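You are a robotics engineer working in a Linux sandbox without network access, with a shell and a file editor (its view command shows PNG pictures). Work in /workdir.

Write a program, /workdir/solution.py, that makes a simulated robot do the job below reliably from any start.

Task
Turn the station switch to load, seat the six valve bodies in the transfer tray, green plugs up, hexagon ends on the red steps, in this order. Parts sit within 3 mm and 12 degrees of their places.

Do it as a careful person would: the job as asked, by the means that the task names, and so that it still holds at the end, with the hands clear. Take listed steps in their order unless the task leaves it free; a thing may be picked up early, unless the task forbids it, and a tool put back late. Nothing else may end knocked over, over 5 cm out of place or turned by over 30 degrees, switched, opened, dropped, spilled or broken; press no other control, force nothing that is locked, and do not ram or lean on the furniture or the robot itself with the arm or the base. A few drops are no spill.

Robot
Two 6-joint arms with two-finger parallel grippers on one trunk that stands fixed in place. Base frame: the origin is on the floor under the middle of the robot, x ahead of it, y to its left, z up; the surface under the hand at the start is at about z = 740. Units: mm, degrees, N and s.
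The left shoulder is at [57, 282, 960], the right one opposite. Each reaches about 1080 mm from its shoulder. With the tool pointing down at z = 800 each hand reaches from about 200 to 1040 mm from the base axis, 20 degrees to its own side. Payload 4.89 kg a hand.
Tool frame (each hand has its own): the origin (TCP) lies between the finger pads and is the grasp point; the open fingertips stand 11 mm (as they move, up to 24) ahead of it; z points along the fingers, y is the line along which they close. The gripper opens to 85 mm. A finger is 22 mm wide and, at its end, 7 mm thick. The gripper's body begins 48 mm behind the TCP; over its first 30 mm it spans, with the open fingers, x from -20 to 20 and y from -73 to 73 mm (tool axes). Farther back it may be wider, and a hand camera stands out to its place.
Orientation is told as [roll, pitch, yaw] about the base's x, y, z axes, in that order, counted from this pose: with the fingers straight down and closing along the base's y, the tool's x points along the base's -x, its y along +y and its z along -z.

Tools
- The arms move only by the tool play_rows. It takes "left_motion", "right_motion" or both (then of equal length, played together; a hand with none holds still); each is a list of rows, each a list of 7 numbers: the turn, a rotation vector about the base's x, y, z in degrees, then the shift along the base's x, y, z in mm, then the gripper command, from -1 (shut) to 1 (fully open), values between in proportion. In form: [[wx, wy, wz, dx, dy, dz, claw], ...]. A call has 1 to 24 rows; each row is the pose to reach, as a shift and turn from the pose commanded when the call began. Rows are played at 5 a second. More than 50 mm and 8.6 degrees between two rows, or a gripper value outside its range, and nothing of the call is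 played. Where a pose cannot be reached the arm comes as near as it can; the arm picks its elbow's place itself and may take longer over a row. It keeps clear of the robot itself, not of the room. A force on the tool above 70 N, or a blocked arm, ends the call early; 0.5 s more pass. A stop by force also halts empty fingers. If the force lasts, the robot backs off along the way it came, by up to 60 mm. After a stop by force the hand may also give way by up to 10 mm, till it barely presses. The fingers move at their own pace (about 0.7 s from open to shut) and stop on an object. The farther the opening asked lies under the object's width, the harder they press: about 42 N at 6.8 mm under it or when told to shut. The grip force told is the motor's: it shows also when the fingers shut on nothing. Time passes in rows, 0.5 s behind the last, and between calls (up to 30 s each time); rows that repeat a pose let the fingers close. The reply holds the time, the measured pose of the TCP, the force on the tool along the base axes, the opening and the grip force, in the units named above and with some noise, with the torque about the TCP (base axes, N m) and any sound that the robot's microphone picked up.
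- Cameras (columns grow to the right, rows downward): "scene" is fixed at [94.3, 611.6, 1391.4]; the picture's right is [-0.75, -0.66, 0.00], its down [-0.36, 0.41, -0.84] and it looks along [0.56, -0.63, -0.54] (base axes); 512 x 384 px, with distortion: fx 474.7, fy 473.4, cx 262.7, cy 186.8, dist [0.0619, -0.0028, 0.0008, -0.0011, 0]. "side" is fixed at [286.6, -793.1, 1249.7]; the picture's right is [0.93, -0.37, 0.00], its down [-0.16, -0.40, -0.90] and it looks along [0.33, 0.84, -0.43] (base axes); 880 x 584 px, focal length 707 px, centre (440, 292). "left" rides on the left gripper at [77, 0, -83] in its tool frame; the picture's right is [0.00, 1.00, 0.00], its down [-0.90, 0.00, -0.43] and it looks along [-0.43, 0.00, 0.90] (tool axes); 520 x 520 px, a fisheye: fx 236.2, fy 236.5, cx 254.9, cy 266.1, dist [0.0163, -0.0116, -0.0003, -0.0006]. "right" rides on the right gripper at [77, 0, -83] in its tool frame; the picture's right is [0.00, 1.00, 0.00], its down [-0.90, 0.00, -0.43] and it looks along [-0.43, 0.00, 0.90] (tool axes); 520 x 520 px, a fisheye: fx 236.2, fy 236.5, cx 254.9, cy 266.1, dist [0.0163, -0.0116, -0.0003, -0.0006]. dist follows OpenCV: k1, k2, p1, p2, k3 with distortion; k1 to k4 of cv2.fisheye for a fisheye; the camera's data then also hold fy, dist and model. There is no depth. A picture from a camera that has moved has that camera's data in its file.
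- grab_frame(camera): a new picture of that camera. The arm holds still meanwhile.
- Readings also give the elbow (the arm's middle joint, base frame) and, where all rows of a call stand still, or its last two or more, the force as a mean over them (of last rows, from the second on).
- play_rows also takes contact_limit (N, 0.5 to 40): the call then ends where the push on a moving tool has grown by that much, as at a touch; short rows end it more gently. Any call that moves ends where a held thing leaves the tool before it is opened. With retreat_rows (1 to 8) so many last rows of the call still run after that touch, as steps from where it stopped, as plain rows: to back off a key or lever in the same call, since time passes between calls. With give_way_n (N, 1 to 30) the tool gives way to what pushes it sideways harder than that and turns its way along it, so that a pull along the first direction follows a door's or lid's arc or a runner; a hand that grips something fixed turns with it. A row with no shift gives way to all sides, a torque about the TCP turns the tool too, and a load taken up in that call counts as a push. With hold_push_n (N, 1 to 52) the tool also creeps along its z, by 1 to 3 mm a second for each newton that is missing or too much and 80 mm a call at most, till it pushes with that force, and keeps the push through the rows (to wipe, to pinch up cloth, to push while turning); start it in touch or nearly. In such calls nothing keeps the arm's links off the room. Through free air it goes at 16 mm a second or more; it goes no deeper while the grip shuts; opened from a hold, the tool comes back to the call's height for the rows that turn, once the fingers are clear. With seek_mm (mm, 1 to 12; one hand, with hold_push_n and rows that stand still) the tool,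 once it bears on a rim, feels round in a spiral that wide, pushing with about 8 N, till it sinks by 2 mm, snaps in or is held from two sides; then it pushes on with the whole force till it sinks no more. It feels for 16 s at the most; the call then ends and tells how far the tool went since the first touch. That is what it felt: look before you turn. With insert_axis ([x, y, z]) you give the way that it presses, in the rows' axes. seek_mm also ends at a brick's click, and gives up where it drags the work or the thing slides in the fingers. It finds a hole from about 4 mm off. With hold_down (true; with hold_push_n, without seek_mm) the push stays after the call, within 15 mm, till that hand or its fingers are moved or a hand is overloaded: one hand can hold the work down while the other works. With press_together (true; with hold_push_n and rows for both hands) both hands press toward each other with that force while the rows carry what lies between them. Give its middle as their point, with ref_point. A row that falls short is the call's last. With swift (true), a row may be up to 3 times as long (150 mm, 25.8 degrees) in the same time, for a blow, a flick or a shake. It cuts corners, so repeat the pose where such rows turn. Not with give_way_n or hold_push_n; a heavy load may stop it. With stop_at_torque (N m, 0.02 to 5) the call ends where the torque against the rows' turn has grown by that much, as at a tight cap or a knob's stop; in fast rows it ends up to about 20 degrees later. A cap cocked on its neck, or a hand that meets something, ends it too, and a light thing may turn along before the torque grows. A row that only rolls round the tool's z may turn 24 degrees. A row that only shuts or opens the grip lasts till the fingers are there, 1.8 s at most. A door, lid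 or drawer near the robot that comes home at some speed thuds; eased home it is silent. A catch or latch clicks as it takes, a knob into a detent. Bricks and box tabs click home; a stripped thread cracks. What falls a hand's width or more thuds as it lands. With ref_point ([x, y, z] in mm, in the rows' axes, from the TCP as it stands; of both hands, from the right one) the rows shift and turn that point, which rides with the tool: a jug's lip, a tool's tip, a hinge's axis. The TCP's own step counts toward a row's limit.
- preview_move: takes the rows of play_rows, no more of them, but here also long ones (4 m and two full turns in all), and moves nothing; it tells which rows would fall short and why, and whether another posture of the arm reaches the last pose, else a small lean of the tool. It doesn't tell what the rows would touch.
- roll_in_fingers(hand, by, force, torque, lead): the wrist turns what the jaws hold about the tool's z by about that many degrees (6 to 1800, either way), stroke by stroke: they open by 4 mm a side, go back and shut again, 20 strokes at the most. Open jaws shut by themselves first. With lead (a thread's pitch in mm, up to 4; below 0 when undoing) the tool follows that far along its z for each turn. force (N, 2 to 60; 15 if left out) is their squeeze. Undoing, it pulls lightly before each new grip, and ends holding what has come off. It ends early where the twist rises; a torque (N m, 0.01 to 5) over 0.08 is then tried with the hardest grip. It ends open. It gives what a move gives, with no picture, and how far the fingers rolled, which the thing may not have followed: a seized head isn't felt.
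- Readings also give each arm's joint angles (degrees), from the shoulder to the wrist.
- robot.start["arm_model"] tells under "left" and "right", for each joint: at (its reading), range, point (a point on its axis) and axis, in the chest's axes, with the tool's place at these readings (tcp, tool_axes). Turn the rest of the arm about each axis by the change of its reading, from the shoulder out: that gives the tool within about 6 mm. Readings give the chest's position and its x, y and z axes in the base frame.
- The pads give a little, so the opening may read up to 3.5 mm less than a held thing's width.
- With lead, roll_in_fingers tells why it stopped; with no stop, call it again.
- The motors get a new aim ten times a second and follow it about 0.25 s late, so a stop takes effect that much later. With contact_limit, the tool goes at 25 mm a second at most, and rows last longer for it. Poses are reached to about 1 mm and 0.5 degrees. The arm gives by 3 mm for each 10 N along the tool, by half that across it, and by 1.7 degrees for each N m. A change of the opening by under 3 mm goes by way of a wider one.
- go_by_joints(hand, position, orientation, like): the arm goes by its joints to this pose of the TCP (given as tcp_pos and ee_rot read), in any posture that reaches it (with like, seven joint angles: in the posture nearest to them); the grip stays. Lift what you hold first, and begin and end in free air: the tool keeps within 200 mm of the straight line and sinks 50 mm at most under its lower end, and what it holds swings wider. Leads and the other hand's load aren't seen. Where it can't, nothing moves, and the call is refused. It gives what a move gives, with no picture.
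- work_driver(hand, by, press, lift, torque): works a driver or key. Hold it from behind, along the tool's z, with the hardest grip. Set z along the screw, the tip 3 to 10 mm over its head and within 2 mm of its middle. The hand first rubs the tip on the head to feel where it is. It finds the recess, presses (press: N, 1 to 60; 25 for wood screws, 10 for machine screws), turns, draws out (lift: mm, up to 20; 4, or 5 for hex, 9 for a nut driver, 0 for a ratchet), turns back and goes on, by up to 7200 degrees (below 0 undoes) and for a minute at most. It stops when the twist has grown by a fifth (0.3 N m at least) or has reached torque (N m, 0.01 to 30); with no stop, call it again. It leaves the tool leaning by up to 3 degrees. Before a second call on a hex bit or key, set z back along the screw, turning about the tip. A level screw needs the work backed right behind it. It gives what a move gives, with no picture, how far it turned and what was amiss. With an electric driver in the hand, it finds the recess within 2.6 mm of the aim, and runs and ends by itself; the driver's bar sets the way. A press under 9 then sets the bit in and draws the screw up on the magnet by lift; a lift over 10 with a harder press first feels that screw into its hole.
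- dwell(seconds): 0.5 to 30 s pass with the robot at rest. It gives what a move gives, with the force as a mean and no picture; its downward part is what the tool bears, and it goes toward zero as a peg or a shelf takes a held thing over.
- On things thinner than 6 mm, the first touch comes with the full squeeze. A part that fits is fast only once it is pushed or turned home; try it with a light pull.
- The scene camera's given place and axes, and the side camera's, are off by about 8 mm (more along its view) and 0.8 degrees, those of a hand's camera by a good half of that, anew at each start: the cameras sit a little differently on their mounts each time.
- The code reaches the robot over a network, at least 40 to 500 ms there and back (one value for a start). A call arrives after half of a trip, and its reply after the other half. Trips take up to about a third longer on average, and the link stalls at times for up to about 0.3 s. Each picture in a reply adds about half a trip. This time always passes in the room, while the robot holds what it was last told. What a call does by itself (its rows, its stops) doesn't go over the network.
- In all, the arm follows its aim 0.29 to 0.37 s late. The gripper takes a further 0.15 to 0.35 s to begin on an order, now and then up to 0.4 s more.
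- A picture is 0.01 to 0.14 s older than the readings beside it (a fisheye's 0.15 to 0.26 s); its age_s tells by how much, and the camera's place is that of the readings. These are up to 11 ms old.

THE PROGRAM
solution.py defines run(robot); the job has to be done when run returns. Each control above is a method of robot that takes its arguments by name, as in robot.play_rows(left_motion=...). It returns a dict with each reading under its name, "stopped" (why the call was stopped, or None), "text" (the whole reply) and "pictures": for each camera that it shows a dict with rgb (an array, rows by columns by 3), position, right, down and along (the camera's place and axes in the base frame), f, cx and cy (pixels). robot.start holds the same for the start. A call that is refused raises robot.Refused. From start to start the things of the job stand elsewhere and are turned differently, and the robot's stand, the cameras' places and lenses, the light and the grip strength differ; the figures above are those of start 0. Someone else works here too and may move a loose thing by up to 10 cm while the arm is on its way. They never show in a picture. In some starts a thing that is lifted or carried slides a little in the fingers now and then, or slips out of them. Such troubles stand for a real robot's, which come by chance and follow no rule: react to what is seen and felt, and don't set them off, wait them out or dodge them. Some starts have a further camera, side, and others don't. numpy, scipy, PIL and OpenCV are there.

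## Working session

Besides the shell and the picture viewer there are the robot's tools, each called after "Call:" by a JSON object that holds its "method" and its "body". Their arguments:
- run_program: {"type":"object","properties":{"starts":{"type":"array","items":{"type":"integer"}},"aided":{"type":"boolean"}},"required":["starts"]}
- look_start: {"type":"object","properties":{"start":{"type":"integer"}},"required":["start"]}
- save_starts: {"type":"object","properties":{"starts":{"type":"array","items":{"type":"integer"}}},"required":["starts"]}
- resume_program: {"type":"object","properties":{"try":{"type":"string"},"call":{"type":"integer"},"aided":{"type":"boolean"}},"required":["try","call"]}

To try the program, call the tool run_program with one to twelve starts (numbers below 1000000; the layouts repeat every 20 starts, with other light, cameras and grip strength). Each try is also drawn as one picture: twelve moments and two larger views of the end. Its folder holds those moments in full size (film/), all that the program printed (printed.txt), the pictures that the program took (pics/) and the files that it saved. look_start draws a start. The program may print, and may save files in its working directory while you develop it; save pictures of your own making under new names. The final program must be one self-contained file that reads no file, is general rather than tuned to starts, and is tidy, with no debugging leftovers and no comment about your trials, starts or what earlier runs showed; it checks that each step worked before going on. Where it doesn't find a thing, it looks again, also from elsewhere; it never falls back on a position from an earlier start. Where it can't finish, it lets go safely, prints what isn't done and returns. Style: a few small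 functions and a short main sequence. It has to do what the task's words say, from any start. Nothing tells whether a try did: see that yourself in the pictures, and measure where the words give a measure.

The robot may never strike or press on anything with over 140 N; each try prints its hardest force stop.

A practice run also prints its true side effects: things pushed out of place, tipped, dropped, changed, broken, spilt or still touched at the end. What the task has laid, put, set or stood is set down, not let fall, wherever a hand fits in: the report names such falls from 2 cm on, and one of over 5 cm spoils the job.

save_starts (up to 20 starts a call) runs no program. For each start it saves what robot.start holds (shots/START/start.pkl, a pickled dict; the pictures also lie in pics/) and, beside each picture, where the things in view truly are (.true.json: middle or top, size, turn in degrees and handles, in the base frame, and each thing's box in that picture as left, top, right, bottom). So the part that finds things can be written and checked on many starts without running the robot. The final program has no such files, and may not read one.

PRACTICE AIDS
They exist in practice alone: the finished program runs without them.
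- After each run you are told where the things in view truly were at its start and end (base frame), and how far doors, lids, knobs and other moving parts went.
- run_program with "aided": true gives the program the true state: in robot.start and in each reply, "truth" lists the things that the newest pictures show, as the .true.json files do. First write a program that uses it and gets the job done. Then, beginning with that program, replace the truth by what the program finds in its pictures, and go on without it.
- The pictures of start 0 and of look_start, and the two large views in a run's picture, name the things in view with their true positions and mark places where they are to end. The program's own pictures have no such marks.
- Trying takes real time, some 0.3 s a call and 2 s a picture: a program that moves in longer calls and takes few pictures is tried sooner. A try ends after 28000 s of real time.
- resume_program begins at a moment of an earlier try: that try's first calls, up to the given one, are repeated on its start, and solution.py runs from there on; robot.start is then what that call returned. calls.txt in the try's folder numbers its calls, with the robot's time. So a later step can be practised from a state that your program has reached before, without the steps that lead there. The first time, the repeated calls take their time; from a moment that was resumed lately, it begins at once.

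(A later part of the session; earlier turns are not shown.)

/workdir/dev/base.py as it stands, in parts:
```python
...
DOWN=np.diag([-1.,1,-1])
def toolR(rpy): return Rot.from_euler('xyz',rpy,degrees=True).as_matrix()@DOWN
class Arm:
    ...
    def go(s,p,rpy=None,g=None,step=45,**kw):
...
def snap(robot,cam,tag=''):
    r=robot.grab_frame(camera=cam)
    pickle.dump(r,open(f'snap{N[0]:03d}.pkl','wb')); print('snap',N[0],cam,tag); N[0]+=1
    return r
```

```bash
cd /workdir; ls runs/002_start0 runs/002_start0/pics; cut -c1-400 runs/002_start0/printed.txt | head -80; cat runs/002_start0/calls.txt | cut -c1-200 | head -20
python3 - <<'E'
import pickle,numpy as np,cv2
ims=[pickle.load(open(f'runs/002_start0/snap{i:03d}.pkl','rb')) for i in range(17)]
def g(i): return list(ims[i]['pictures'].values())[0]['rgb']
M=np.vstack([np.hstack([g(i) for i in row]) for row in ([0,1,2,5],[6,7,8,9],[11,12,13,14])])
cv2.imwrite('m.png',M[...,::-1])
E
```

```text
runs/002_start0:
calls.txt
film
film.png
pics
printed.txt
snap000.pkl
snap001.pkl
snap002.pkl
snap003.pkl
snap004.pkl
snap005.pkl
snap006.pkl
snap007.pkl
snap008.pkl
snap009.pkl
snap010.pkl
snap011.pkl
snap012.pkl
snap013.pkl
snap014.pkl
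snap015.pkl
snap016.pkl
solution.py

runs/002_start0/pics:
000_left.json
000_left.png
000_right.json
000_right.png
000_scene.json
000_scene.png
000_side.json
000_side.png
002_left.json
002_left.png
004_left.json
004_left.png
006_left.json
006_left.png
008_side.json
008_side.png
009_scene.json
009_scene.png
014_right.json
014_right.png
017_right.json
017_right.png
021_right.json
021_right.png
024_right.json
024_right.png
028_right.json
028_right.png
033_right.json
033_right.png
036_right.json
036_right.png
040_right.json
040_right.png
044_right.json
044_right.png
048_right.json
048_right.png
049_side.json
049_side.png
050_scene.json
050_scene.png
[{'name': 'station switch', 'centre': [638.0, 335.0, 806.0], 'handles': [[633.0, 335.0, 813.0]], 'moves': 'turns', 'axis': [0.53, 0.0, -0.85], 'pivot': [644.0, 335.0, 796.0], 'now': -40.0, 'shut_open': [-40.0, 40.0]}, {'name': 'transfer tray', 'centre': [593.0, 106.0, 751.0], 'size': [244.0, 160.0, 22.0], 'yaw': -30.0, 'tilt': 0, 'foot_top_z': [740.0, 762.0]}, {'name': 'plugged valve body', 'centr
go left [560. 335. 980.] -> [557.3, 337.2, 977.1] [-0.1, 0.0, 0.0] w 85.0 0.0 F [0.0, 0.2, -0.6] t 1.7 None []
time: 1.7
left_tcp_pos: [557.3, 337.2, 977.1]
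left_ee_rot: [-0.1, 0.0, 0.0]
left_ft_force: [0.0, 0.2, -0.6]
left_torque: [0.02, -0.02, 0.01]
left_width: 85.0
left_grip_force: 0.0
left_joint angles: [-6.0, 4.1, 0.0, 110.8, 114.8, 89.9, -6.0]
left_elbow: [92.0, 418.8, 1381.8]
right_tcp_pos: [530.6, -181.0, 1154.5]
right_ee_rot: [0.0, 0.0, 0.0]
right_ft_force: [0.4, -0.4, 0.4]
right_torque: [0.0, 0.0, 0.01]
right_width: 85.0
right_grip_force: 0.0
right_joint angles: [12.2, 2.5, 0.0, 85.8, 88.3, 90.0, 12.2]
right_elbow: [75.9, -413.0, 1385.9]
left joints allow a turn about the tool's z of: [170.0, -180.0]
chest position: [0.2, 0.1, 960.0]
chest axes: [[1.0, 0.0, 0.0], [0.0, 1.0, -0.0001], [0.0, 0.0001, 1.0]]
dict_keys(['stopped', 'text', 'time', 'left_tcp_pos', 'left_ee_rot', 'left_ft_force', 'left_torque', 'left_width', 'left_grip_force', 'left_joint angles', 'left_elbow', 'right_tcp_pos', 'right_ee_rot', 'right_ft_force', 'right_torque', 'right_width', 'right_grip_force', 'right_joint angles', 'right_elbow', "left joints allow a turn about the tool's z of", 'chest position', 'chest axes', 'truth', '
snap 0 left 
taken
{'position': array([ 480.8,  337.8, 1060. ]), 'right': array([ 1.4e-03,  1.0e+00, -2.0e-04]), 'down': array([ 0.9028, -0.0012,  0.4301]), 'along': array([ 4.301e-01, -8.000e-04, -9.028e-01]), 'f': 236.2, 'cx': 254.9, 'cy': 266.1, 'fy': 236.5, 'dist': array([ 0.0163, -0.0116, -0.0003, -0.0006]), 'model': 'fisheye', 'age_s': 0.159}
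go left [574.4 335.  907.8] -> [572.9, 335.2, 908.8] [-0.1, -32.0, 0.1] w 85.0 0.1 F [0.2, 0.1, 0.4] t 3.5 None []
snap 1 left 
go left [606.2 335.  856.9] -> [607.2, 338.4, 856.8] [-0.2, -32.1, 0.1] w 85.0 0.0 F [0.2, 0.2, 0.4] t 4.9 None []
snap 2 left 
snap 3 side 
snap 4 scene 
go left [ 500.  450. 1100.] -> [502.9, 448.7, 1102.2] [-0.1, -0.1, -0.2] w 85.0 0.0 F [0.0, 0.5, -0.1] t 7.7 None []
go right [ 593.  106. 1000.] -> [590.2, 106.8, 998.8] [0.0, 0.0, 0.0] w 85.0 0.0 F [-0.1, -0.8, 0.0] t 10.3 None []
snap 5 right 
go right [593. 106. 900.] -> [594.8, 106.8, 897.0] [0.2, 0.0, -30.1] w 85.0 0.0 F [-0.4, -0.4, 0.3] t 13.2 None []
snap 6 right 
go right [593. 106. 850.] -> [594.8, 106.6, 848.4] [0.0, 0.1, -30.1] w 85.0 0.0 F [-0.1, -0.6, 0.4] t 15.8 None []
snap 7 right 
go right [593. 106. 850.] -> [592.6, 106.3, 849.3] [0.2, 0.1, 59.9] w 85.0 0.1 F [0.0, 1.1, -0.5] t 20.4 None []
snap 8 right 
go right [593. 106. 880.] -> [593.5, 106.9, 880.5] [0.1, 0.0, 150.1] w 85.0 0.1 F [-0.1, 0.4, 0.2] t 24.9 None []
snap 9 right 
go right [ 562. -243.  950.] -> [560.5, -243.3, 949.0] [0.1, 0.1, 29.9] w 85.0 0.0 F [-0.2, -1.1, 0.3] t 30.3 None []
go right [ 562. -243.  950.] -> [560.6, -242.8, 948.8] [0.1, 0.2, 30.0] w 85.0 0.1 F [-0.4, 0.5, -0.1] t 31.3 None []
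snap 10 right 
go right [ 562. -243.  860.] -> [563.4, -240.2, 859.5] [0.0, 0.2, 27.0] w 85.0 0.1 F [-0.3, 0.0, 0.4] t 33.8 None []
snap 11 right 
go right [ 562. -243.  830.] -> [562.1, -241.3, 830.2] [-0.1, 0.1, 27.0] w 85.0 0.1 F [0.0, 0.6, -0.5] t 36.2 None []
snap 12 right 
go right [ 562. -243.  830.] -> [561.5, -242.1, 829.8] [-0.2, 0.1, -63.1] w 85.0 0.0 F [-0.5, 0.2, -0.3] t 40.7 None []
snap 13 right 
go right [ 562. -243.  830.] -> [561.7, -242.6, 829.9] [0.0, 0.1, 117.0] w 85.0 0.0 F [0.4, 1.0, 0.4] t 47.5 None []
snap 14 right 
snap 15 side 
snap 16 scene 
go right [ 562. -243. 1000.] -> [561.4, -242.8, 999.7] [-0.1, -0.1, 0.1] w 85.0 0.1 F [-0.1, 0.9, -0.1] t 53.0 None []
{'stopped': None, 'text': 'right hand would fall short: row 1 (row 1: joint 3 at its end (1 is at the shoulder); short by 39.0 mm and 0.0 degrees; no clear posture reaches the last pose from here; it does with the tool turned by [21.0, -21.0, 0.0] degrees about the base axes)', 'right hand would fall short': 'row 1 (row 1: joint 3 at its end (1 is at the shoulder); short by 39.0 mm and 0.0 degrees
1 1.7 s play_rows
2 1.8 s grab_frame
3 3.5 s play_rows
4 3.6 s grab_frame
5 4.9 s play_rows
6 5.0 s grab_frame
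7 5.3 s grab_frame
8 5.5 s grab_frame
9 7.7 s play_rows
10 10.3 s play_rows
11 11.4 s dwell
12 11.6 s grab_frame
13 13.2 s play_rows
14 14.4 s dwell
15 14.5 s grab_frame
16 15.8 s play_rows
17 16.9 s dwell
18 17.1 s grab_frame
19 20.4 s play_rows
20 21.5 s dwell
```

View /workdir/m.png

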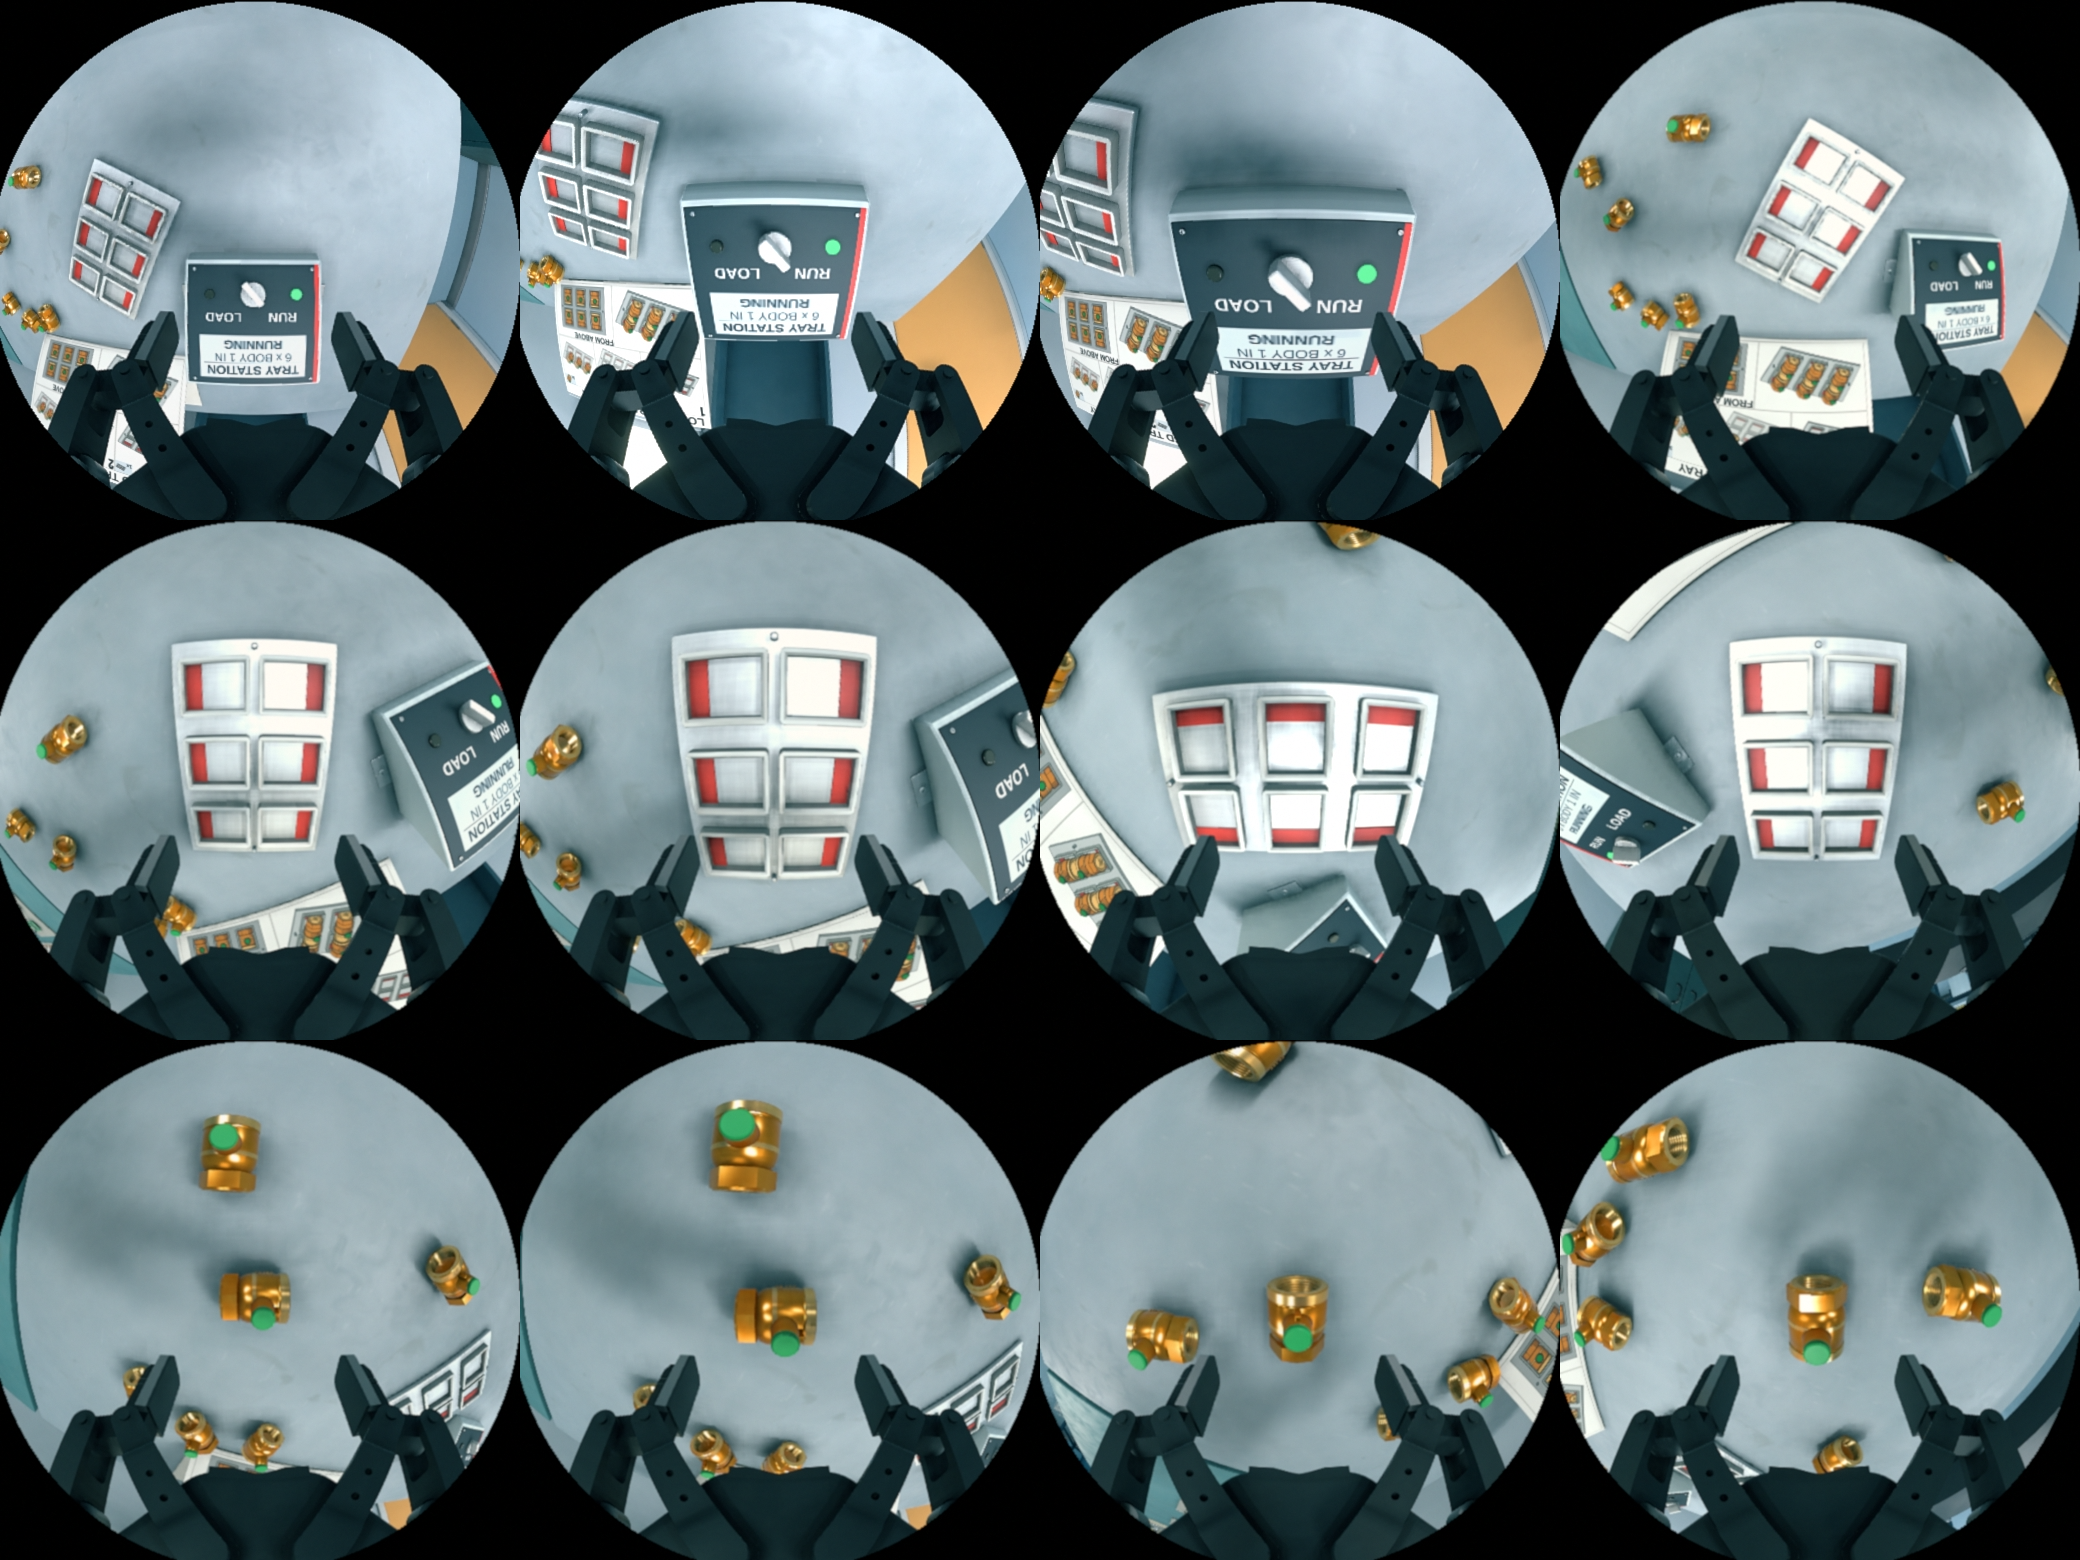

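```bash
cd /workdir; python3 - <<'E'
import pickle,numpy as np,cv2,sys
sys.path.insert(0,'dev')
from base import *
ims=[pickle.load(open(f'runs/002_start0/snap{i:03d}.pkl','rb')) for i in range(17)]
for i,r in enumerate(ims):
    c=list(r['pictures'])[0]; P=r['pictures'][c]
    print(i,c,[k for k in r if k not in('pictures','truth')][:6], r.get(c+'_tcp_pos'),P['position'],P['along'],P['age_s'])
    if c in('left','right'):
        Rc=np.array([P['right'],P['down'],P['along']]).T
        Rn=np.array([[0,1,0],[-.9028,0,-.4301],[-.4301,0,.9028]]).T
        Rt=Rc@Rn.T
        print('    tcp from cam',(P['position']-Rt@[77,0,-83]).round(2),Rot.from_matrix(Rt@DOWN).as_euler('xyz',degrees=True).round(2))
def g(i): return list(ims[i]['pictures'].values())[0]['rgb']
def z(i,x,y,w,k): return cv2.resize(g(i)[y-w:y+w,x-w:x+w],None,fx=k,fy=k,interpolation=cv2.INTER_CUBIC)
M=np.vstack([np.hstack([z(12,225,110,55,5),z(12,255,275,55,5),z(13,258,275,55,5)]),np.hstack([z(14,255,280,55,5),z(2,250,280,55,5),z(8,255,220,55,5)])])
cv2.imwrite('m.png',M[...,::-1])
cv2.imwrite('m2.png',np.hstack([cv2.resize(g(15),None,fx=1.5,fy=1.5)])[...,::-1])
E
```

```text
0 left ['stopped', 'text', 'taken'] None [ 480.8  337.8 1060. ] [ 4.301e-01 -8.000e-04 -9.028e-01] 0.159
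    tcp from cam [557.8  337.67 977.  ] [-0.01 -0.   -0.08]
1 left ['stopped', 'text', 'taken'] None [464.3 335.8 938.1] [ 0.8441 -0.0013 -0.5361] 0.17
    tcp from cam [573.63 335.68 908.72] [ -0.08 -32.11   0.  ]
2 left ['stopped', 'text', 'taken'] None [498.4 339.1 886.3] [ 0.844  -0.0023 -0.5363] 0.176
    tcp from cam [607.73 338.87 856.89] [ -0.1  -32.09  -0.04]
3 side ['stopped', 'text', 'taken'] None [ 286.6 -793.1 1249.7] [ 0.3326  0.8415 -0.4258] 0.08
4 scene ['stopped', 'text', 'taken'] None [  94.3  611.6 1391.4] [ 0.5563 -0.6294 -0.5426] 0.097
5 right ['stopped', 'text', 'taken'] None [ 514.2  106.4 1082.1] [ 4.296e-01  8.000e-04 -9.030e-01] 0.217
    tcp from cam [591.16 106.42 999.06] [ 0.09  0.03 -0.08]
6 right ['stopped', 'text', 'taken'] None [529.2 145.1 979.6] [ 0.3709 -0.2141 -0.9036] 0.225
    tcp from cam [595.7  106.61 896.45] [  0.07   0.11 -30.13]
7 right ['stopped', 'text', 'taken'] None [529.4 144.9 932.1] [ 0.3711 -0.2137 -0.9037] 0.211
    tcp from cam [595.92 106.45 848.93] [  0.09   0.12 -30.13]
8 right ['stopped', 'text', 'taken'] None [555.   39.7 932.5] [ 0.2141  0.3729 -0.9028] 0.224
    tcp from cam [593.6  106.32 849.49] [2.200e-01 1.000e-02 5.967e+01]
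9 right ['stopped', 'text', 'taken'] None [661.2  68.6 963.5] [-0.3747  0.2147 -0.9019] 0.214
    tcp from cam [594.32 107.09 880.66] [ 1.1000e-01 -1.1000e-01  1.4997e+02]
10 right ['stopped', 'text', 'taken'] None [ 495.3 -281.3 1032.1] [ 0.37    0.2148 -0.9039] 0.213
    tcp from cam [ 561.79 -242.88  948.9 ] [ 0.11  0.14 29.91]
11 right ['stopped', 'text', 'taken'] None [ 495.8 -275.2  943. ] [ 0.3831  0.1929 -0.9034] 0.212
    tcp from cam [ 564.43 -240.53  859.9 ] [-0.07  0.07 26.88]
12 right ['stopped', 'text', 'taken'] None [ 494.7 -276.3  913.7] [ 0.383   0.1928 -0.9034] 0.232
    tcp from cam [ 563.32 -241.62  830.59] [-0.09  0.08 26.9 ]
13 right ['stopped', 'text', 'taken'] None [ 527.8 -173.8  913.3] [ 0.1905 -0.3832 -0.9038] 0.236
    tcp from cam [ 562.27 -242.43  830.12] [ -0.22   0.14 -63.09]
14 right ['stopped', 'text', 'taken'] None [ 597.2 -311.4  913.3] [-0.1934  0.3843 -0.9027] 0.209
    tcp from cam [ 562.52 -242.64  830.31] [-5.0000e-02 -1.0000e-02  1.1682e+02]
15 side ['stopped', 'text', 'taken'] None [ 286.6 -793.1 1249.7] [ 0.3326  0.8415 -0.4258] 0.067
16 scene ['stopped', 'text', 'taken'] None [  94.3  611.6 1391.4] [ 0.5563 -0.6294 -0.5426] 0.094
```

View /workdir/m.png

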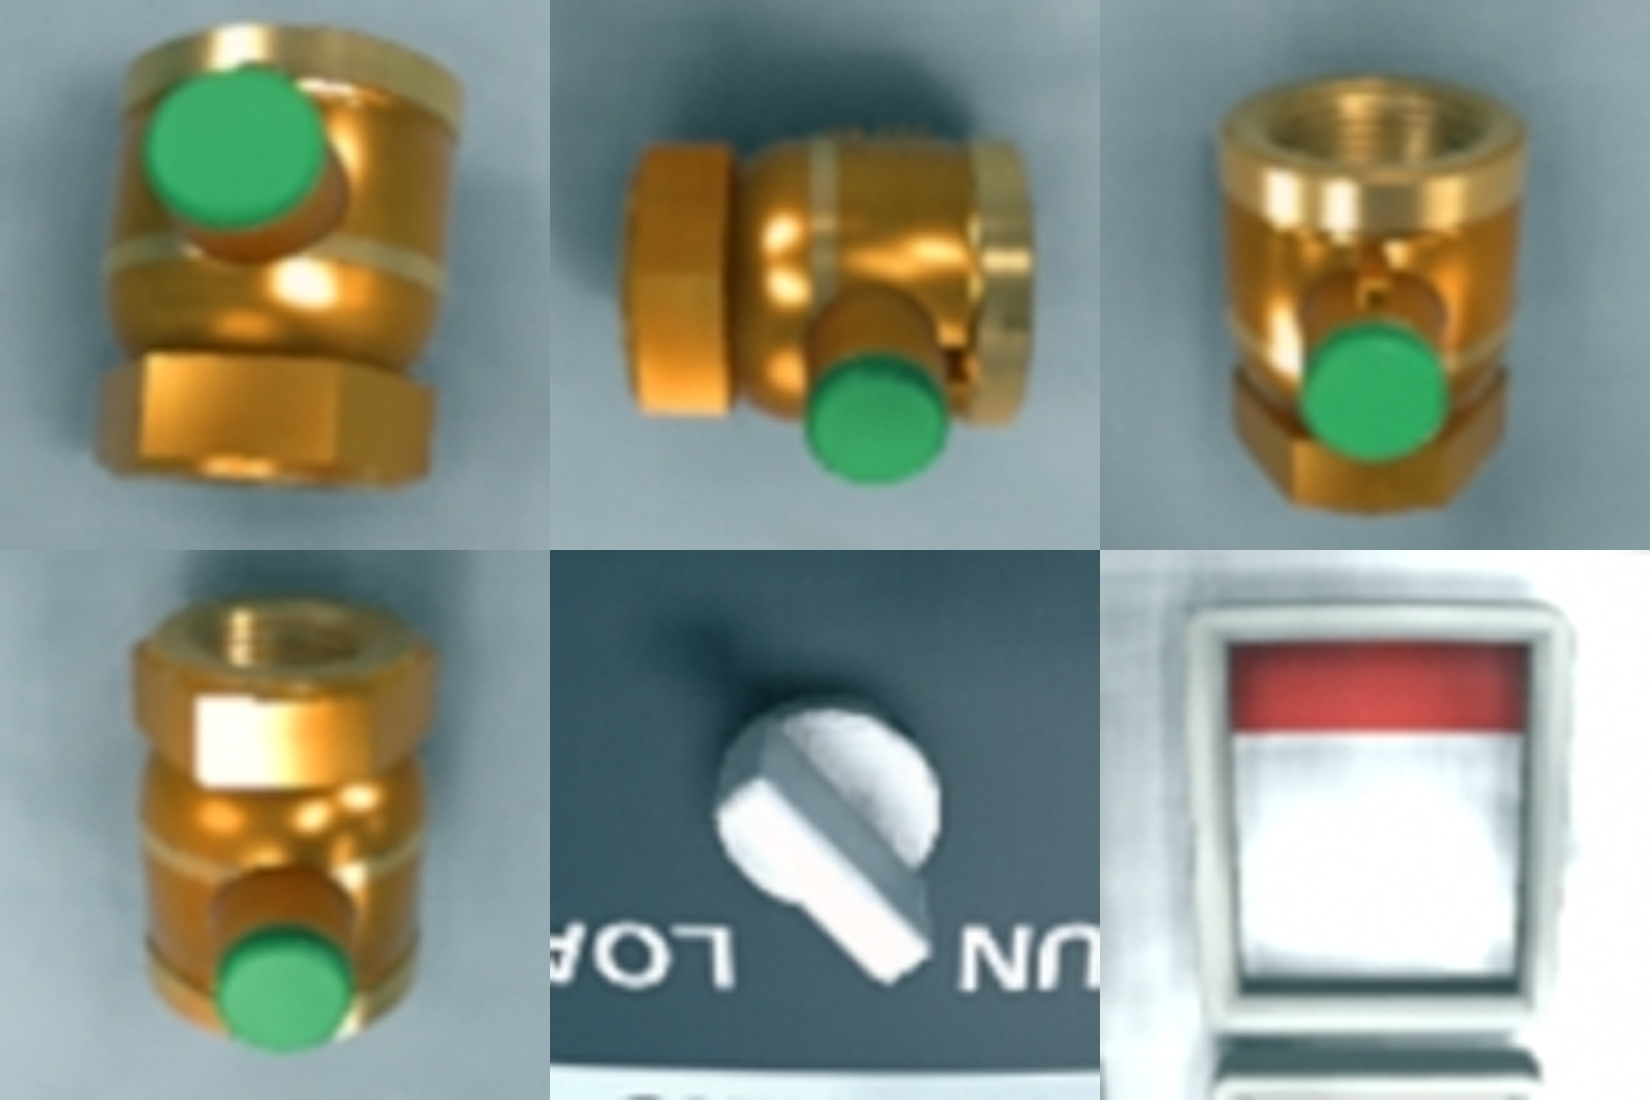

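View /workdir/m2.png

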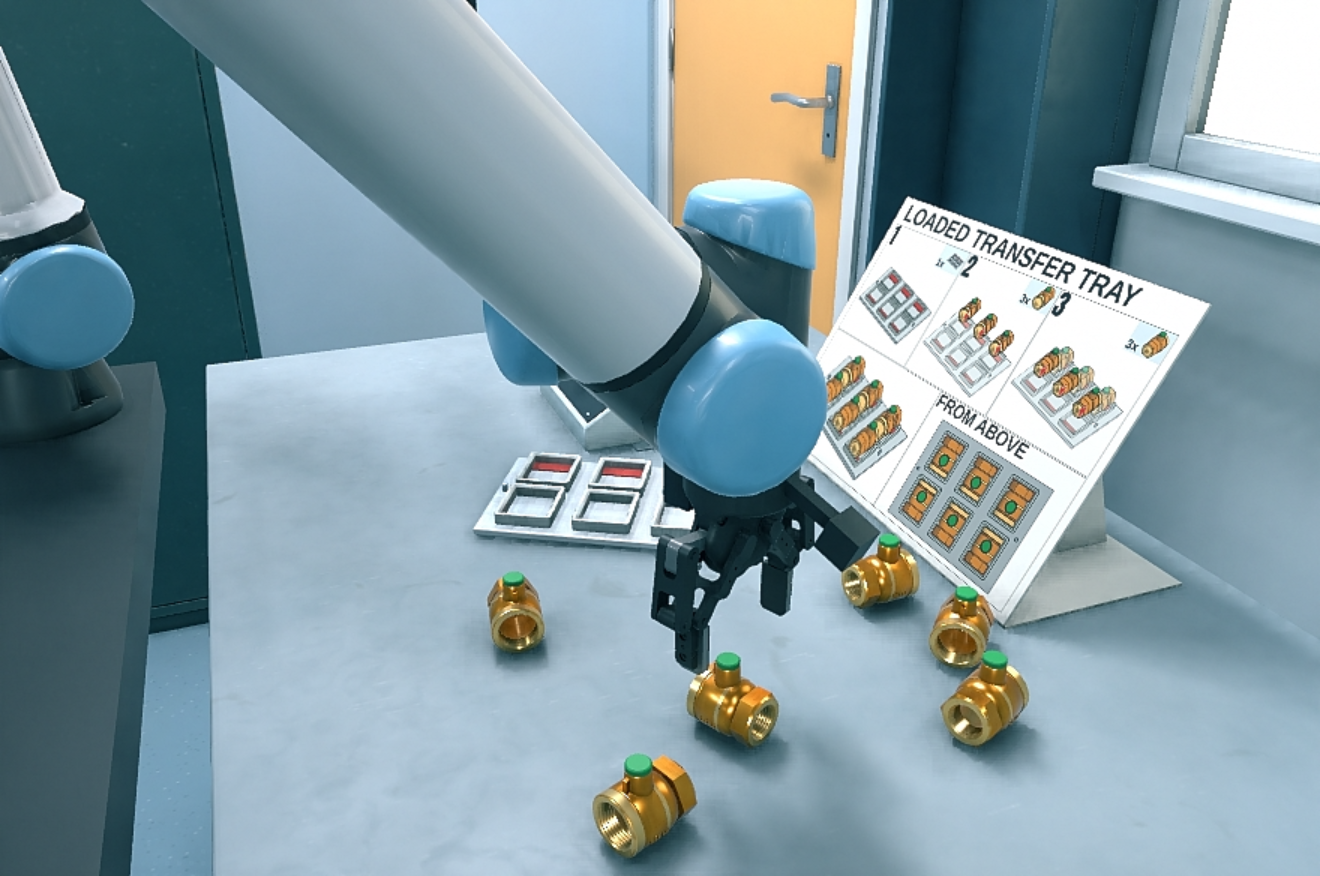

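```bash
cd /workdir; cat > dev/cam.py <<'E'
import numpy as np,cv2,pickle
from scipy.spatial.transform import Rotation as Rot
class Cam:
    def __init__(s,P,corr=np.zeros(6)):
        s.P=P; s.rgb=P['rgb']; s.set(corr)
    def set(s,corr):
        P=s.P
        R=np.array([P['right'],P['down'],P['along']],float).T
        U,_,V=np.linalg.svd(R); R=U@V
        s.o=np.array(P['position'],float)+R@corr[:3]; s.R=R@Rot.from_rotvec(corr[3:6],degrees=True).as_matrix()
        return s
    def proj(s,X):
        P=s.P; q=(np.asarray(X,float)-s.o)@s.R
        if P.get('model')=='fisheye':
            r=np.hypot(q[...,0],q[...,1])+1e-9; t=np.arctan2(r,q[...,2]); k=P['dist']; t2=t*t
            m=t*(1+t2*(k[0]+t2*(k[1]+t2*(k[2]+t2*k[3]))))/r
            return np.stack([P['f']*m*q[...,0]+P['cx'],P['fy']*m*q[...,1]+P['cy']],-1)
        x=q[...,0]/q[...,2]; y=q[...,1]/q[...,2]
        if 'dist' in P:
            k1,k2,p1,p2,k3=P['dist']; r2=x*x+y*y; m=1+r2*(k1+r2*(k2+r2*k3))
            x,y=x*m+2*p1*x*y+p2*(r2+2*x*x),y*m+p1*(r2+2*y*y)+2*p2*x*y
        return np.stack([P['f']*x+P['cx'],P.get('fy',P['f'])*y+P['cy']],-1)
    def ray(s,uv):
        P=s.P; uv=np.asarray(uv,float); x=(uv[...,0]-P['cx'])/P['f']; y=(uv[...,1]-P['cy'])/P.get('fy',P['f'])
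        if P.get('model')=='fisheye':
            d=np.hypot(x,y)+1e-12; t=d.copy(); k=P['dist']
            for _ in range(8):
                t2=t*t; t=d/(1+t2*(k[0]+t2*(k[1]+t2*(k[2]+t2*k[3]))))
            v=np.stack([np.sin(t)*x/d,np.sin(t)*y/d,np.cos(t)],-1)
        else:
            v=np.stack([x,y,np.ones_like(x)],-1); v/=np.linalg.norm(v,axis=-1,keepdims=True)
        return v@s.R.T
    def hit(s,uv,z):
        v=s.ray(uv); return s.o+v*((z-s.o[2])/v[...,2])[...,None]
    def rect(s,o,ex,ey,xr,yr,res):
        X,Y=np.meshgrid(np.arange(*xr,res),np.arange(yr[1],yr[0],-res))
        uv=s.proj(np.array(o)+X[...,None]*np.array(ex)+Y[...,None]*np.array(ey)).astype(np.float32)
        return cv2.remap(s.rgb,uv[...,0],uv[...,1],cv2.INTER_CUBIC)
def load(f):
    r=pickle.load(open(f,'rb')); return Cam(list(r['pictures'].values())[0])
def Rz(a): return Rot.from_euler('z',a,degrees=True).as_matrix()
def grid(im,xr,yr,res,step=10):
    im=im.copy()
    for x in range(int(np.ceil(xr[0]/step)*step),int(xr[1]),step):
        u=int(round((x-xr[0])/res)); im[::4,u]=(0,0,255); cv2.putText(im,str(x),(u-8,10),0,0.33,(255,255,0),1)
    for y in range(int(np.floor(yr[1]/step)*step),int(yr[0]),-step):
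        v=int(round((yr[1]-y)/res)); im[v,::4]=(0,0,255); cv2.putText(im,str(y),(0,v+4),0,0.33,(255,255,0),1)
    return im
E
python3 - <<'E'
import sys; sys.path.insert(0,'dev')
from cam import *
C=[load(f'runs/002_start0/snap{i:03d}.pkl') for i in range(17)]
R=Rz(-30); xr=(-135,135); yr=(-95,95); res=.27
ims=[grid(C[i].rect([593,106,z],R[:,0],R[:,1],xr,yr,res),xr,yr,res) for i,z in((7,762),(8,762),(9,762),(8,748))]
cv2.imwrite('m.png',np.vstack([np.hstack(ims[:2]),np.hstack(ims[2:])])[...,::-1])
E
```

```text
(no output)
```

View /workdir/m.png

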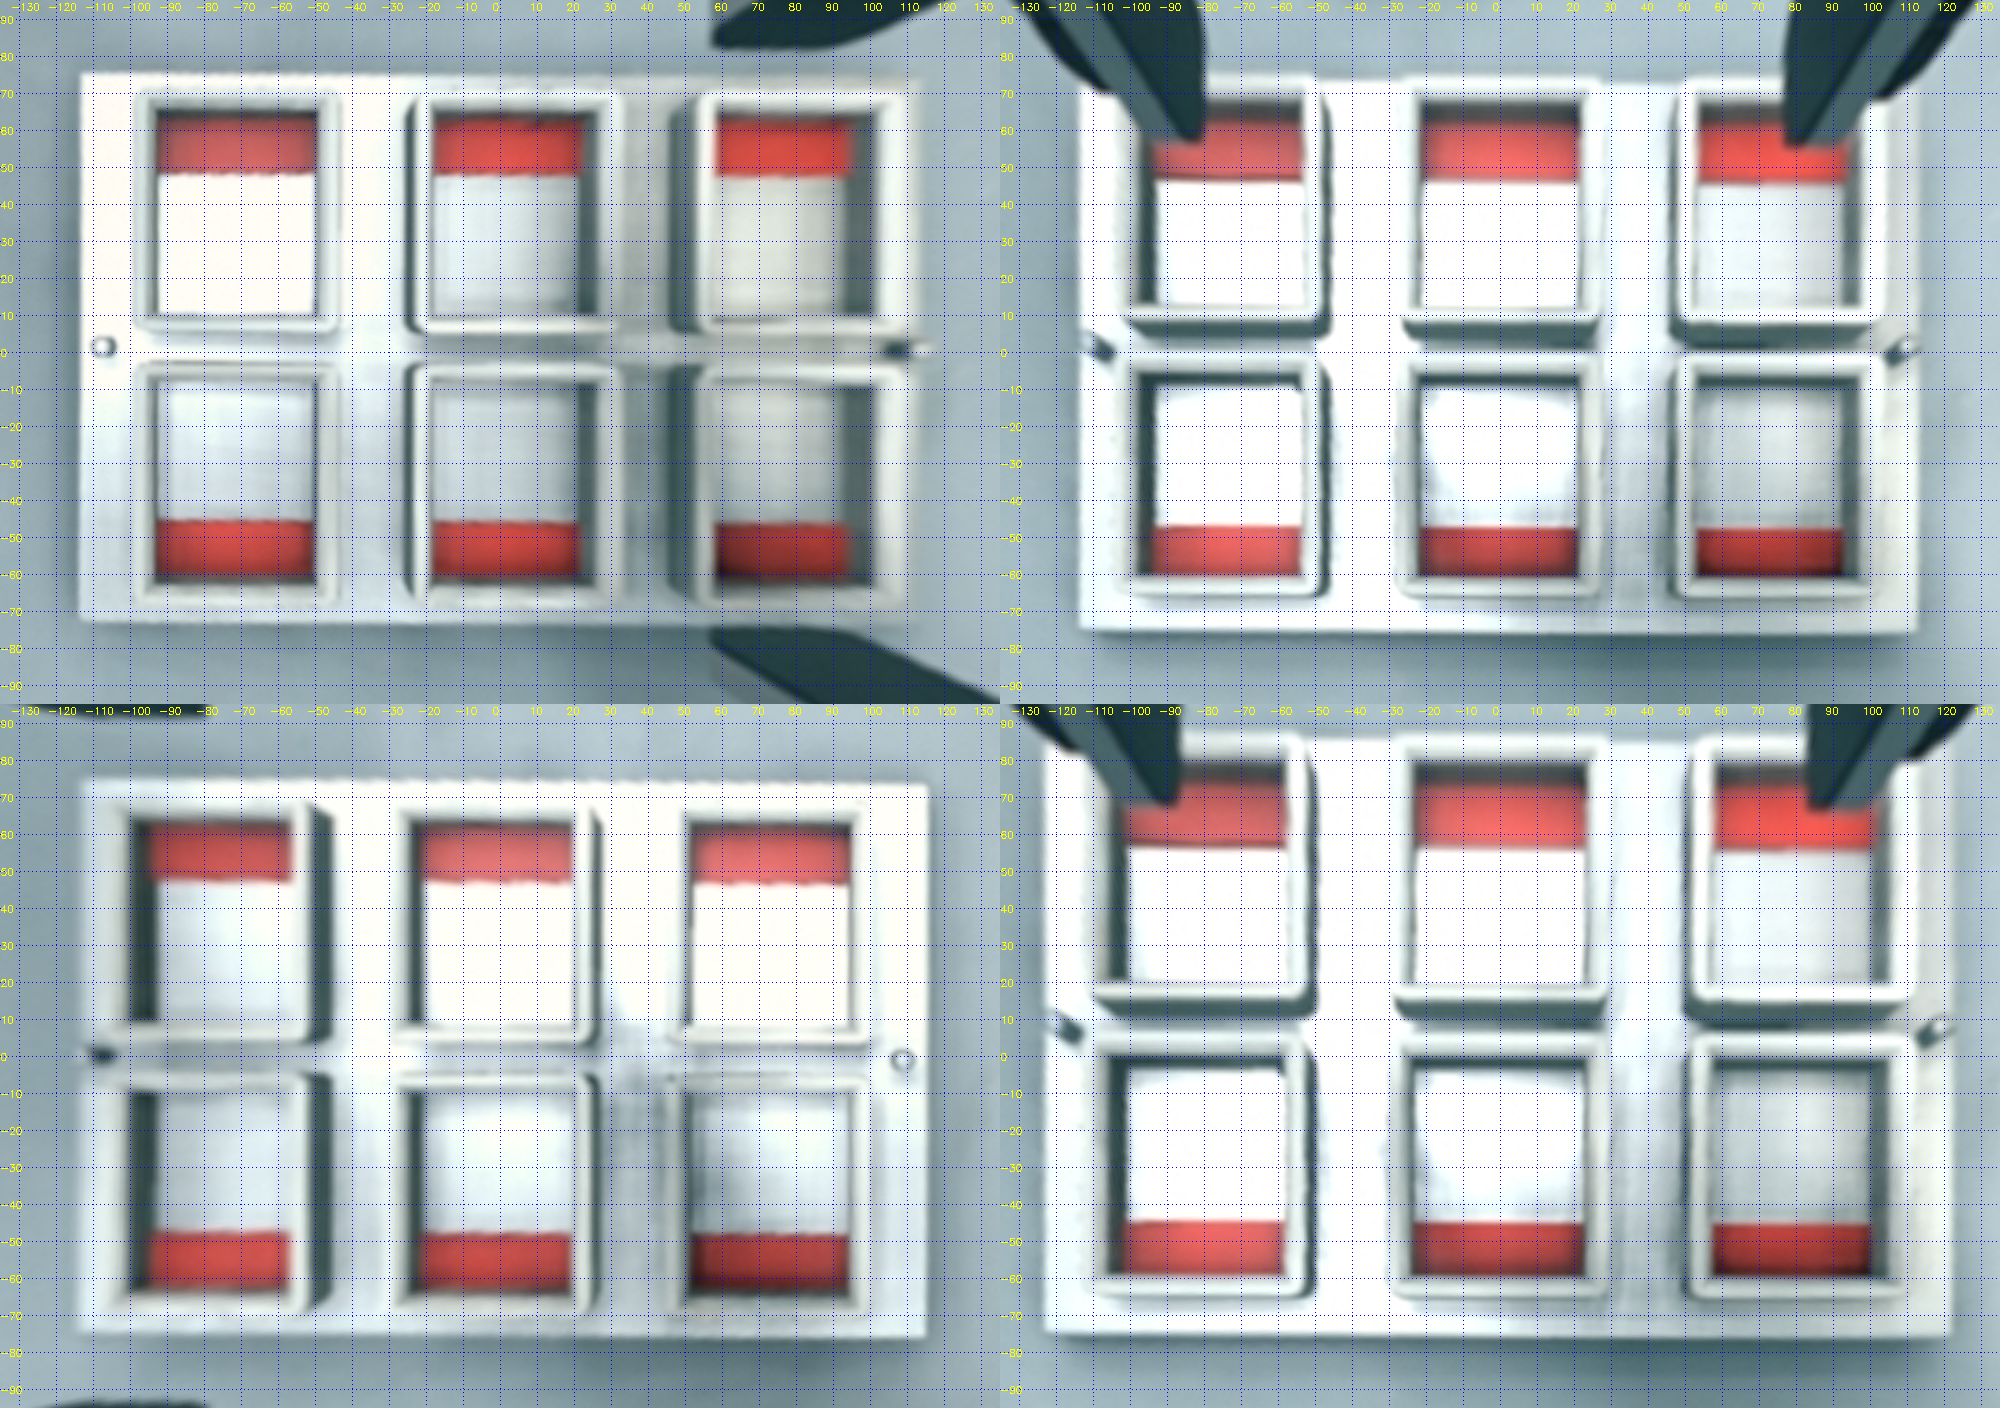

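```bash
cd /workdir; cat >> dev/base.py <<'E'
def Rz(a): return Rot.from_euler('z',a,degrees=True).as_matrix()
def settle(A,p,R,n=3,tol=0.3):
    R=toolR(R) if np.ndim(R)==1 else R
    A.go(p,R)
    for i in range(n):
        e=np.array(p)-A.last[A.h+'_tcp_pos']; E=R@toolR(A.last[A.h+'_ee_rot']).T
        if np.linalg.norm(e)<tol: break
        A.go(A.p+e,E@A.R)
def grip(A,g): 
    A.g=g; A.last=A.r.play_rows(**{A.h+'_motion':[[0,0,0,0,0,0,g]]}); L=A.last
    print('grip',g,L[A.h+'_tcp_pos'],L[A.h+'_ee_rot'],'w',L[A.h+'_width'],L[A.h+'_grip_force'],'F',L[A.h+'_ft_force'],L[A.h+'_torque'],'t',L['time'],L['stopped'])
def tr(r,name): return [{k:v for k,v in t.items() if k in('centre','yaw','tilt','now','foot_top_z','size')} for t in r['truth'] if name in t['name']]
E
cat > dev/e2.py <<'E'
def run(robot):
    R=Arm(robot,'right'); L=Arm(robot,'left')
    ax=np.array([0.53,0,-0.848]); pv=np.array([644,335,796.])
    R0=toolR([0,-32,0])
    L.go(pv-ax*100,R0@Rz(-40),g=0)
    settle(L,pv-ax*60,R0@Rz(-40)); snap(robot,'left')
    settle(L,pv-ax*35,R0@Rz(-40)); snap(robot,'left')
    grip(L,-0.9); snap(robot,'left')
    for a in (-30,-20,-10,0,10,20,30,38,42):
        r=L.go(L.p,L.R@Rz(a-(-40 if a==-30 else prev))); prev=a
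        print(a,r['left_torque'],[l for l in r['text'].split('\n') if 'sound' in l or 'hear' in l or 'click' in l],tr(r,'switch'))
    grip(L,0)
    L.go(pv-ax*100,R0); r=snap(robot,'left'); print(tr(r,'switch'))
    L.go([500,450,1100],[0,0,0])
    T=np.array([593,106,0]); 
    for (v,yaw,px,py,flip) in (([562,-243],117,0,-38,0),([446,-72],-99,-78,-38,180),([469,-311],-158,78,-38,180)):
        d=Rz(yaw)[:,0]; c=np.array([*v,0])+d*8
        R.go(c+[0,0,880],[0,0,yaw+flip],g=0.6)
        settle(R,c+[0,0,820],[0,0,yaw+flip]); snap(robot,'right')
        settle(R,c+[0,0,777],[0,0,yaw+flip]); snap(robot,'right')
        grip(R,-1); r=snap(robot,'right'); print(tr(r,'valve'))
        R.go(R.p+[0,0,90]); r=snap(robot,'right'); print(tr(r,'valve'))
        print(robot.dwell(seconds=1)['right_ft_force'])
        ty=60; c=T+Rz(-30)@[px,py,0]+Rz(ty)[:,0]*8
        tyaw=ty+flip-(360 if ty+flip>180 else 0)
        R.go(R.p,[0,0,0])
        R.go(c+[0,0,870],[0,0,tyaw])
        settle(R,c+[0,0,812],[0,0,tyaw]); r=snap(robot,'right'); snap(robot,'side'); print(tr(r,'valve'))
        p=R.p.copy()
        rows=[[0,0,0,0,0,-4*i,-1] for i in range(1,10)]
        r=robot.play_rows(right_motion=rows,contact_limit=8); print(r['text'])
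        r=snap(robot,'right'); print(tr(r,'valve'))
        R.last=robot.dwell(seconds=0.5); print(R.last['right_tcp_pos'],R.last['right_ft_force'])
        R.p=np.array(R.last['right_tcp_pos']); R.R=toolR(R.last['right_ee_rot'])
        grip(R,0.3)
        R.go(R.p+[0,0,70]); r=snap(robot,'right'); print(tr(r,'valve'))
        R.go(R.p+[0,0,30],[0,0,0])
    snap(robot,'side')
E
cat dev/base.py dev/e2.py > solution.py
```

```text
(no output)
```

Call:
{"method": "run_program", "body": {"starts": [0], "aided": true}}

```text
start 0: the program ran to its end; ended at 145 s after 120 calls; force stops 0; side effects: none; picture: runs/003_start0/film.png
truly, at the start (base frame, mm): station switch middle [638.0, 335.0, 806.0], turned to -40.0 degrees (shut -40.0, open 40.0); transfer tray middle [593.0, 106.0, 751.0], turned -30.0 degrees; plugged valve body middle [773.0, -222.0, 769.0], turned -136.0 degrees; plugged valve body middle [751.0, -134.0, 769.0], turned 3.0 degrees; plugged valve body middle [469.0, -311.0, 769.0], turned -158.0 degrees; plugged valve body middle [731.0, -307.0, 769.0], turned 25.0 degrees; plugged valve body middle [562.0, -243.0, 769.0], turned 117.0 degrees; plugged valve body middle [446.0, -72.0, 769.0], turned -99.0 degrees
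truly, at the end (base frame, mm): station switch middle [638.0, 335.0, 806.0], turned to 40.0 degrees (shut -40.0, open 40.0); transfer tray middle [593.0, 106.0, 751.0], turned -30.0 degrees; plugged valve body middle [773.0, -222.0, 769.0], turned -136.0 degrees; plugged valve body middle [751.0, -134.0, 769.0], turned 3.0 degrees; plugged valve body middle [643.0, 34.0, 779.0], turned 60.0 degrees; plugged valve body middle [731.0, -307.0, 769.0], turned 25.0 degrees; plugged valve body middle [575.0, 74.0, 779.0], turned 60.0 degrees; plugged valve body middle [507.0, 112.0, 779.0], turned 60.0 degrees; leaflet middle [921.0, -4.0, 873.0], turned -90.0 degrees
truly, parts that move: station switch turns from -40 (shut) to 40 (open) degrees: -40 at the start, -40 to 40 on the way, 40 at the end
5.3, 90.0, -22.1]
left_elbow: [-4.4, 384.1, 1378.0]
right_tcp_pos: [646.8, 40.8, 787.6]
right_ee_rot: [0.3, 0.0, -119.7]
right_ft_force: [-0.5, 0.6, -2.0]
right_torque: [0.04, -0.03, 0.02]
right_width: 41.9
right_grip_force: 41.6
right_joint angles: [27.9, 46.8, 0.0, 77.6, 124.6, 90.3, 147.6]
right_elbow: [329.0, -270.1, 1251.3]
right joints allow a turn about the tool's z of: [20.0, -320.0]
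chest position: [0.3, 0.0, 960.0]
chest axes: [[1.0, 0.0, -0.0001], [0.0, 1.0, 0.0], [0.0001, 0.0, 1.0]]
stopped in row 8 (right hand): the force on the tool changed by as much as was asked; the commanded pose now lies on the row's line, as far along as the tool got
snap 26 right 
[{'centre': [773.0, -222.0, 769.0], 'size': [54.0, 43.0, 59.0], 'yaw': -136.0, 'tilt': 0, 'foot_top_z': [740.0, 799.0]}, {'centre': [751.0, -134.0, 769.0], 'size': [54.0, 43.0, 59.0], 'yaw': 3.0, 'tilt': 0, 'foot_top_z': [740.0, 799.0]}, {'centre': [643.0, 34.0, 780.0], 'size': [54.0, 43.0, 59.0], 'yaw': 60.0, 'tilt': 0, 'foot_top_z': [750.0, 809.0]}, {'centre': [731.0, -307.0, 769.0], 'size': [54.0, 43.0, 59.0], 'yaw': 25.0, 'tilt': 0, 'foot_top_z': [740.0, 799.0]}, {'centre': [575.0, 74.0, 779.0], 'size': [54.0, 43.0, 59.0], 'yaw': 60.0, 'tilt': 0, 'foot_top_z': [750.0, 809.0]}, {'centre': [507.0, 112.0, 779.0], 'size': [54.0, 43.0, 59.0], 'yaw': 60.0, 'tilt': 0, 'foot_top_z': [750.0, 809.0]}]
[646.8, 40.8, 787.6] [0.5, -0.1, -2.9]
grip 0.3 [646.8, 40.8, 787.6] [0.3, 0.0, -119.7] w 56.0 0.0 F [0.0, -0.3, -0.4] [0.02, 0.0, -0.01] t 139.9 None
go right [646.8  40.8 857.6] -> [645.3, 44.5, 858.2] [0.3, 0.0, -119.7] w 56.0 0.0 F [0.1, -0.2, 0.5] t 141.1 None []
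snap 27 right 
[{'centre': [773.0, -222.0, 769.0], 'size': [54.0, 43.0, 59.0], 'yaw': -136.0, 'tilt': 0, 'foot_top_z': [740.0, 799.0]}, {'centre': [751.0, -134.0, 769.0], 'size': [54.0, 43.0, 59.0], 'yaw': 3.0, 'tilt': 0, 'foot_top_z': [740.0, 799.0]}, {'centre': [643.0, 34.0, 779.0], 'size': [54.0, 43.0, 59.0], 'yaw': 60.0, 'tilt': 0, 'foot_top_z': [750.0, 809.0]}, {'centre': [731.0, -307.0, 769.0], 'size': [54.0, 43.0, 59.0], 'yaw': 25.0, 'tilt': 0, 'foot_top_z': [740.0, 799.0]}, {'centre': [575.0, 74.0, 779.0], 'size': [54.0, 43.0, 59.0], 'yaw': 60.0, 'tilt': 0, 'foot_top_z': [750.0, 809.0]}, {'centre': [507.0, 112.0, 779.0], 'size': [54.0, 43.0, 59.0], 'yaw': 60.0, 'tilt': 0, 'foot_top_z': [750.0, 809.0]}]
go right [646.8  40.8 887.6] -> [646.4, 40.2, 887.4] [0.3, 0.0, 0.0] w 56.0 0.0 F [0.5, 0.0, -1.1] t 145.2 None []
snap 28 side
```

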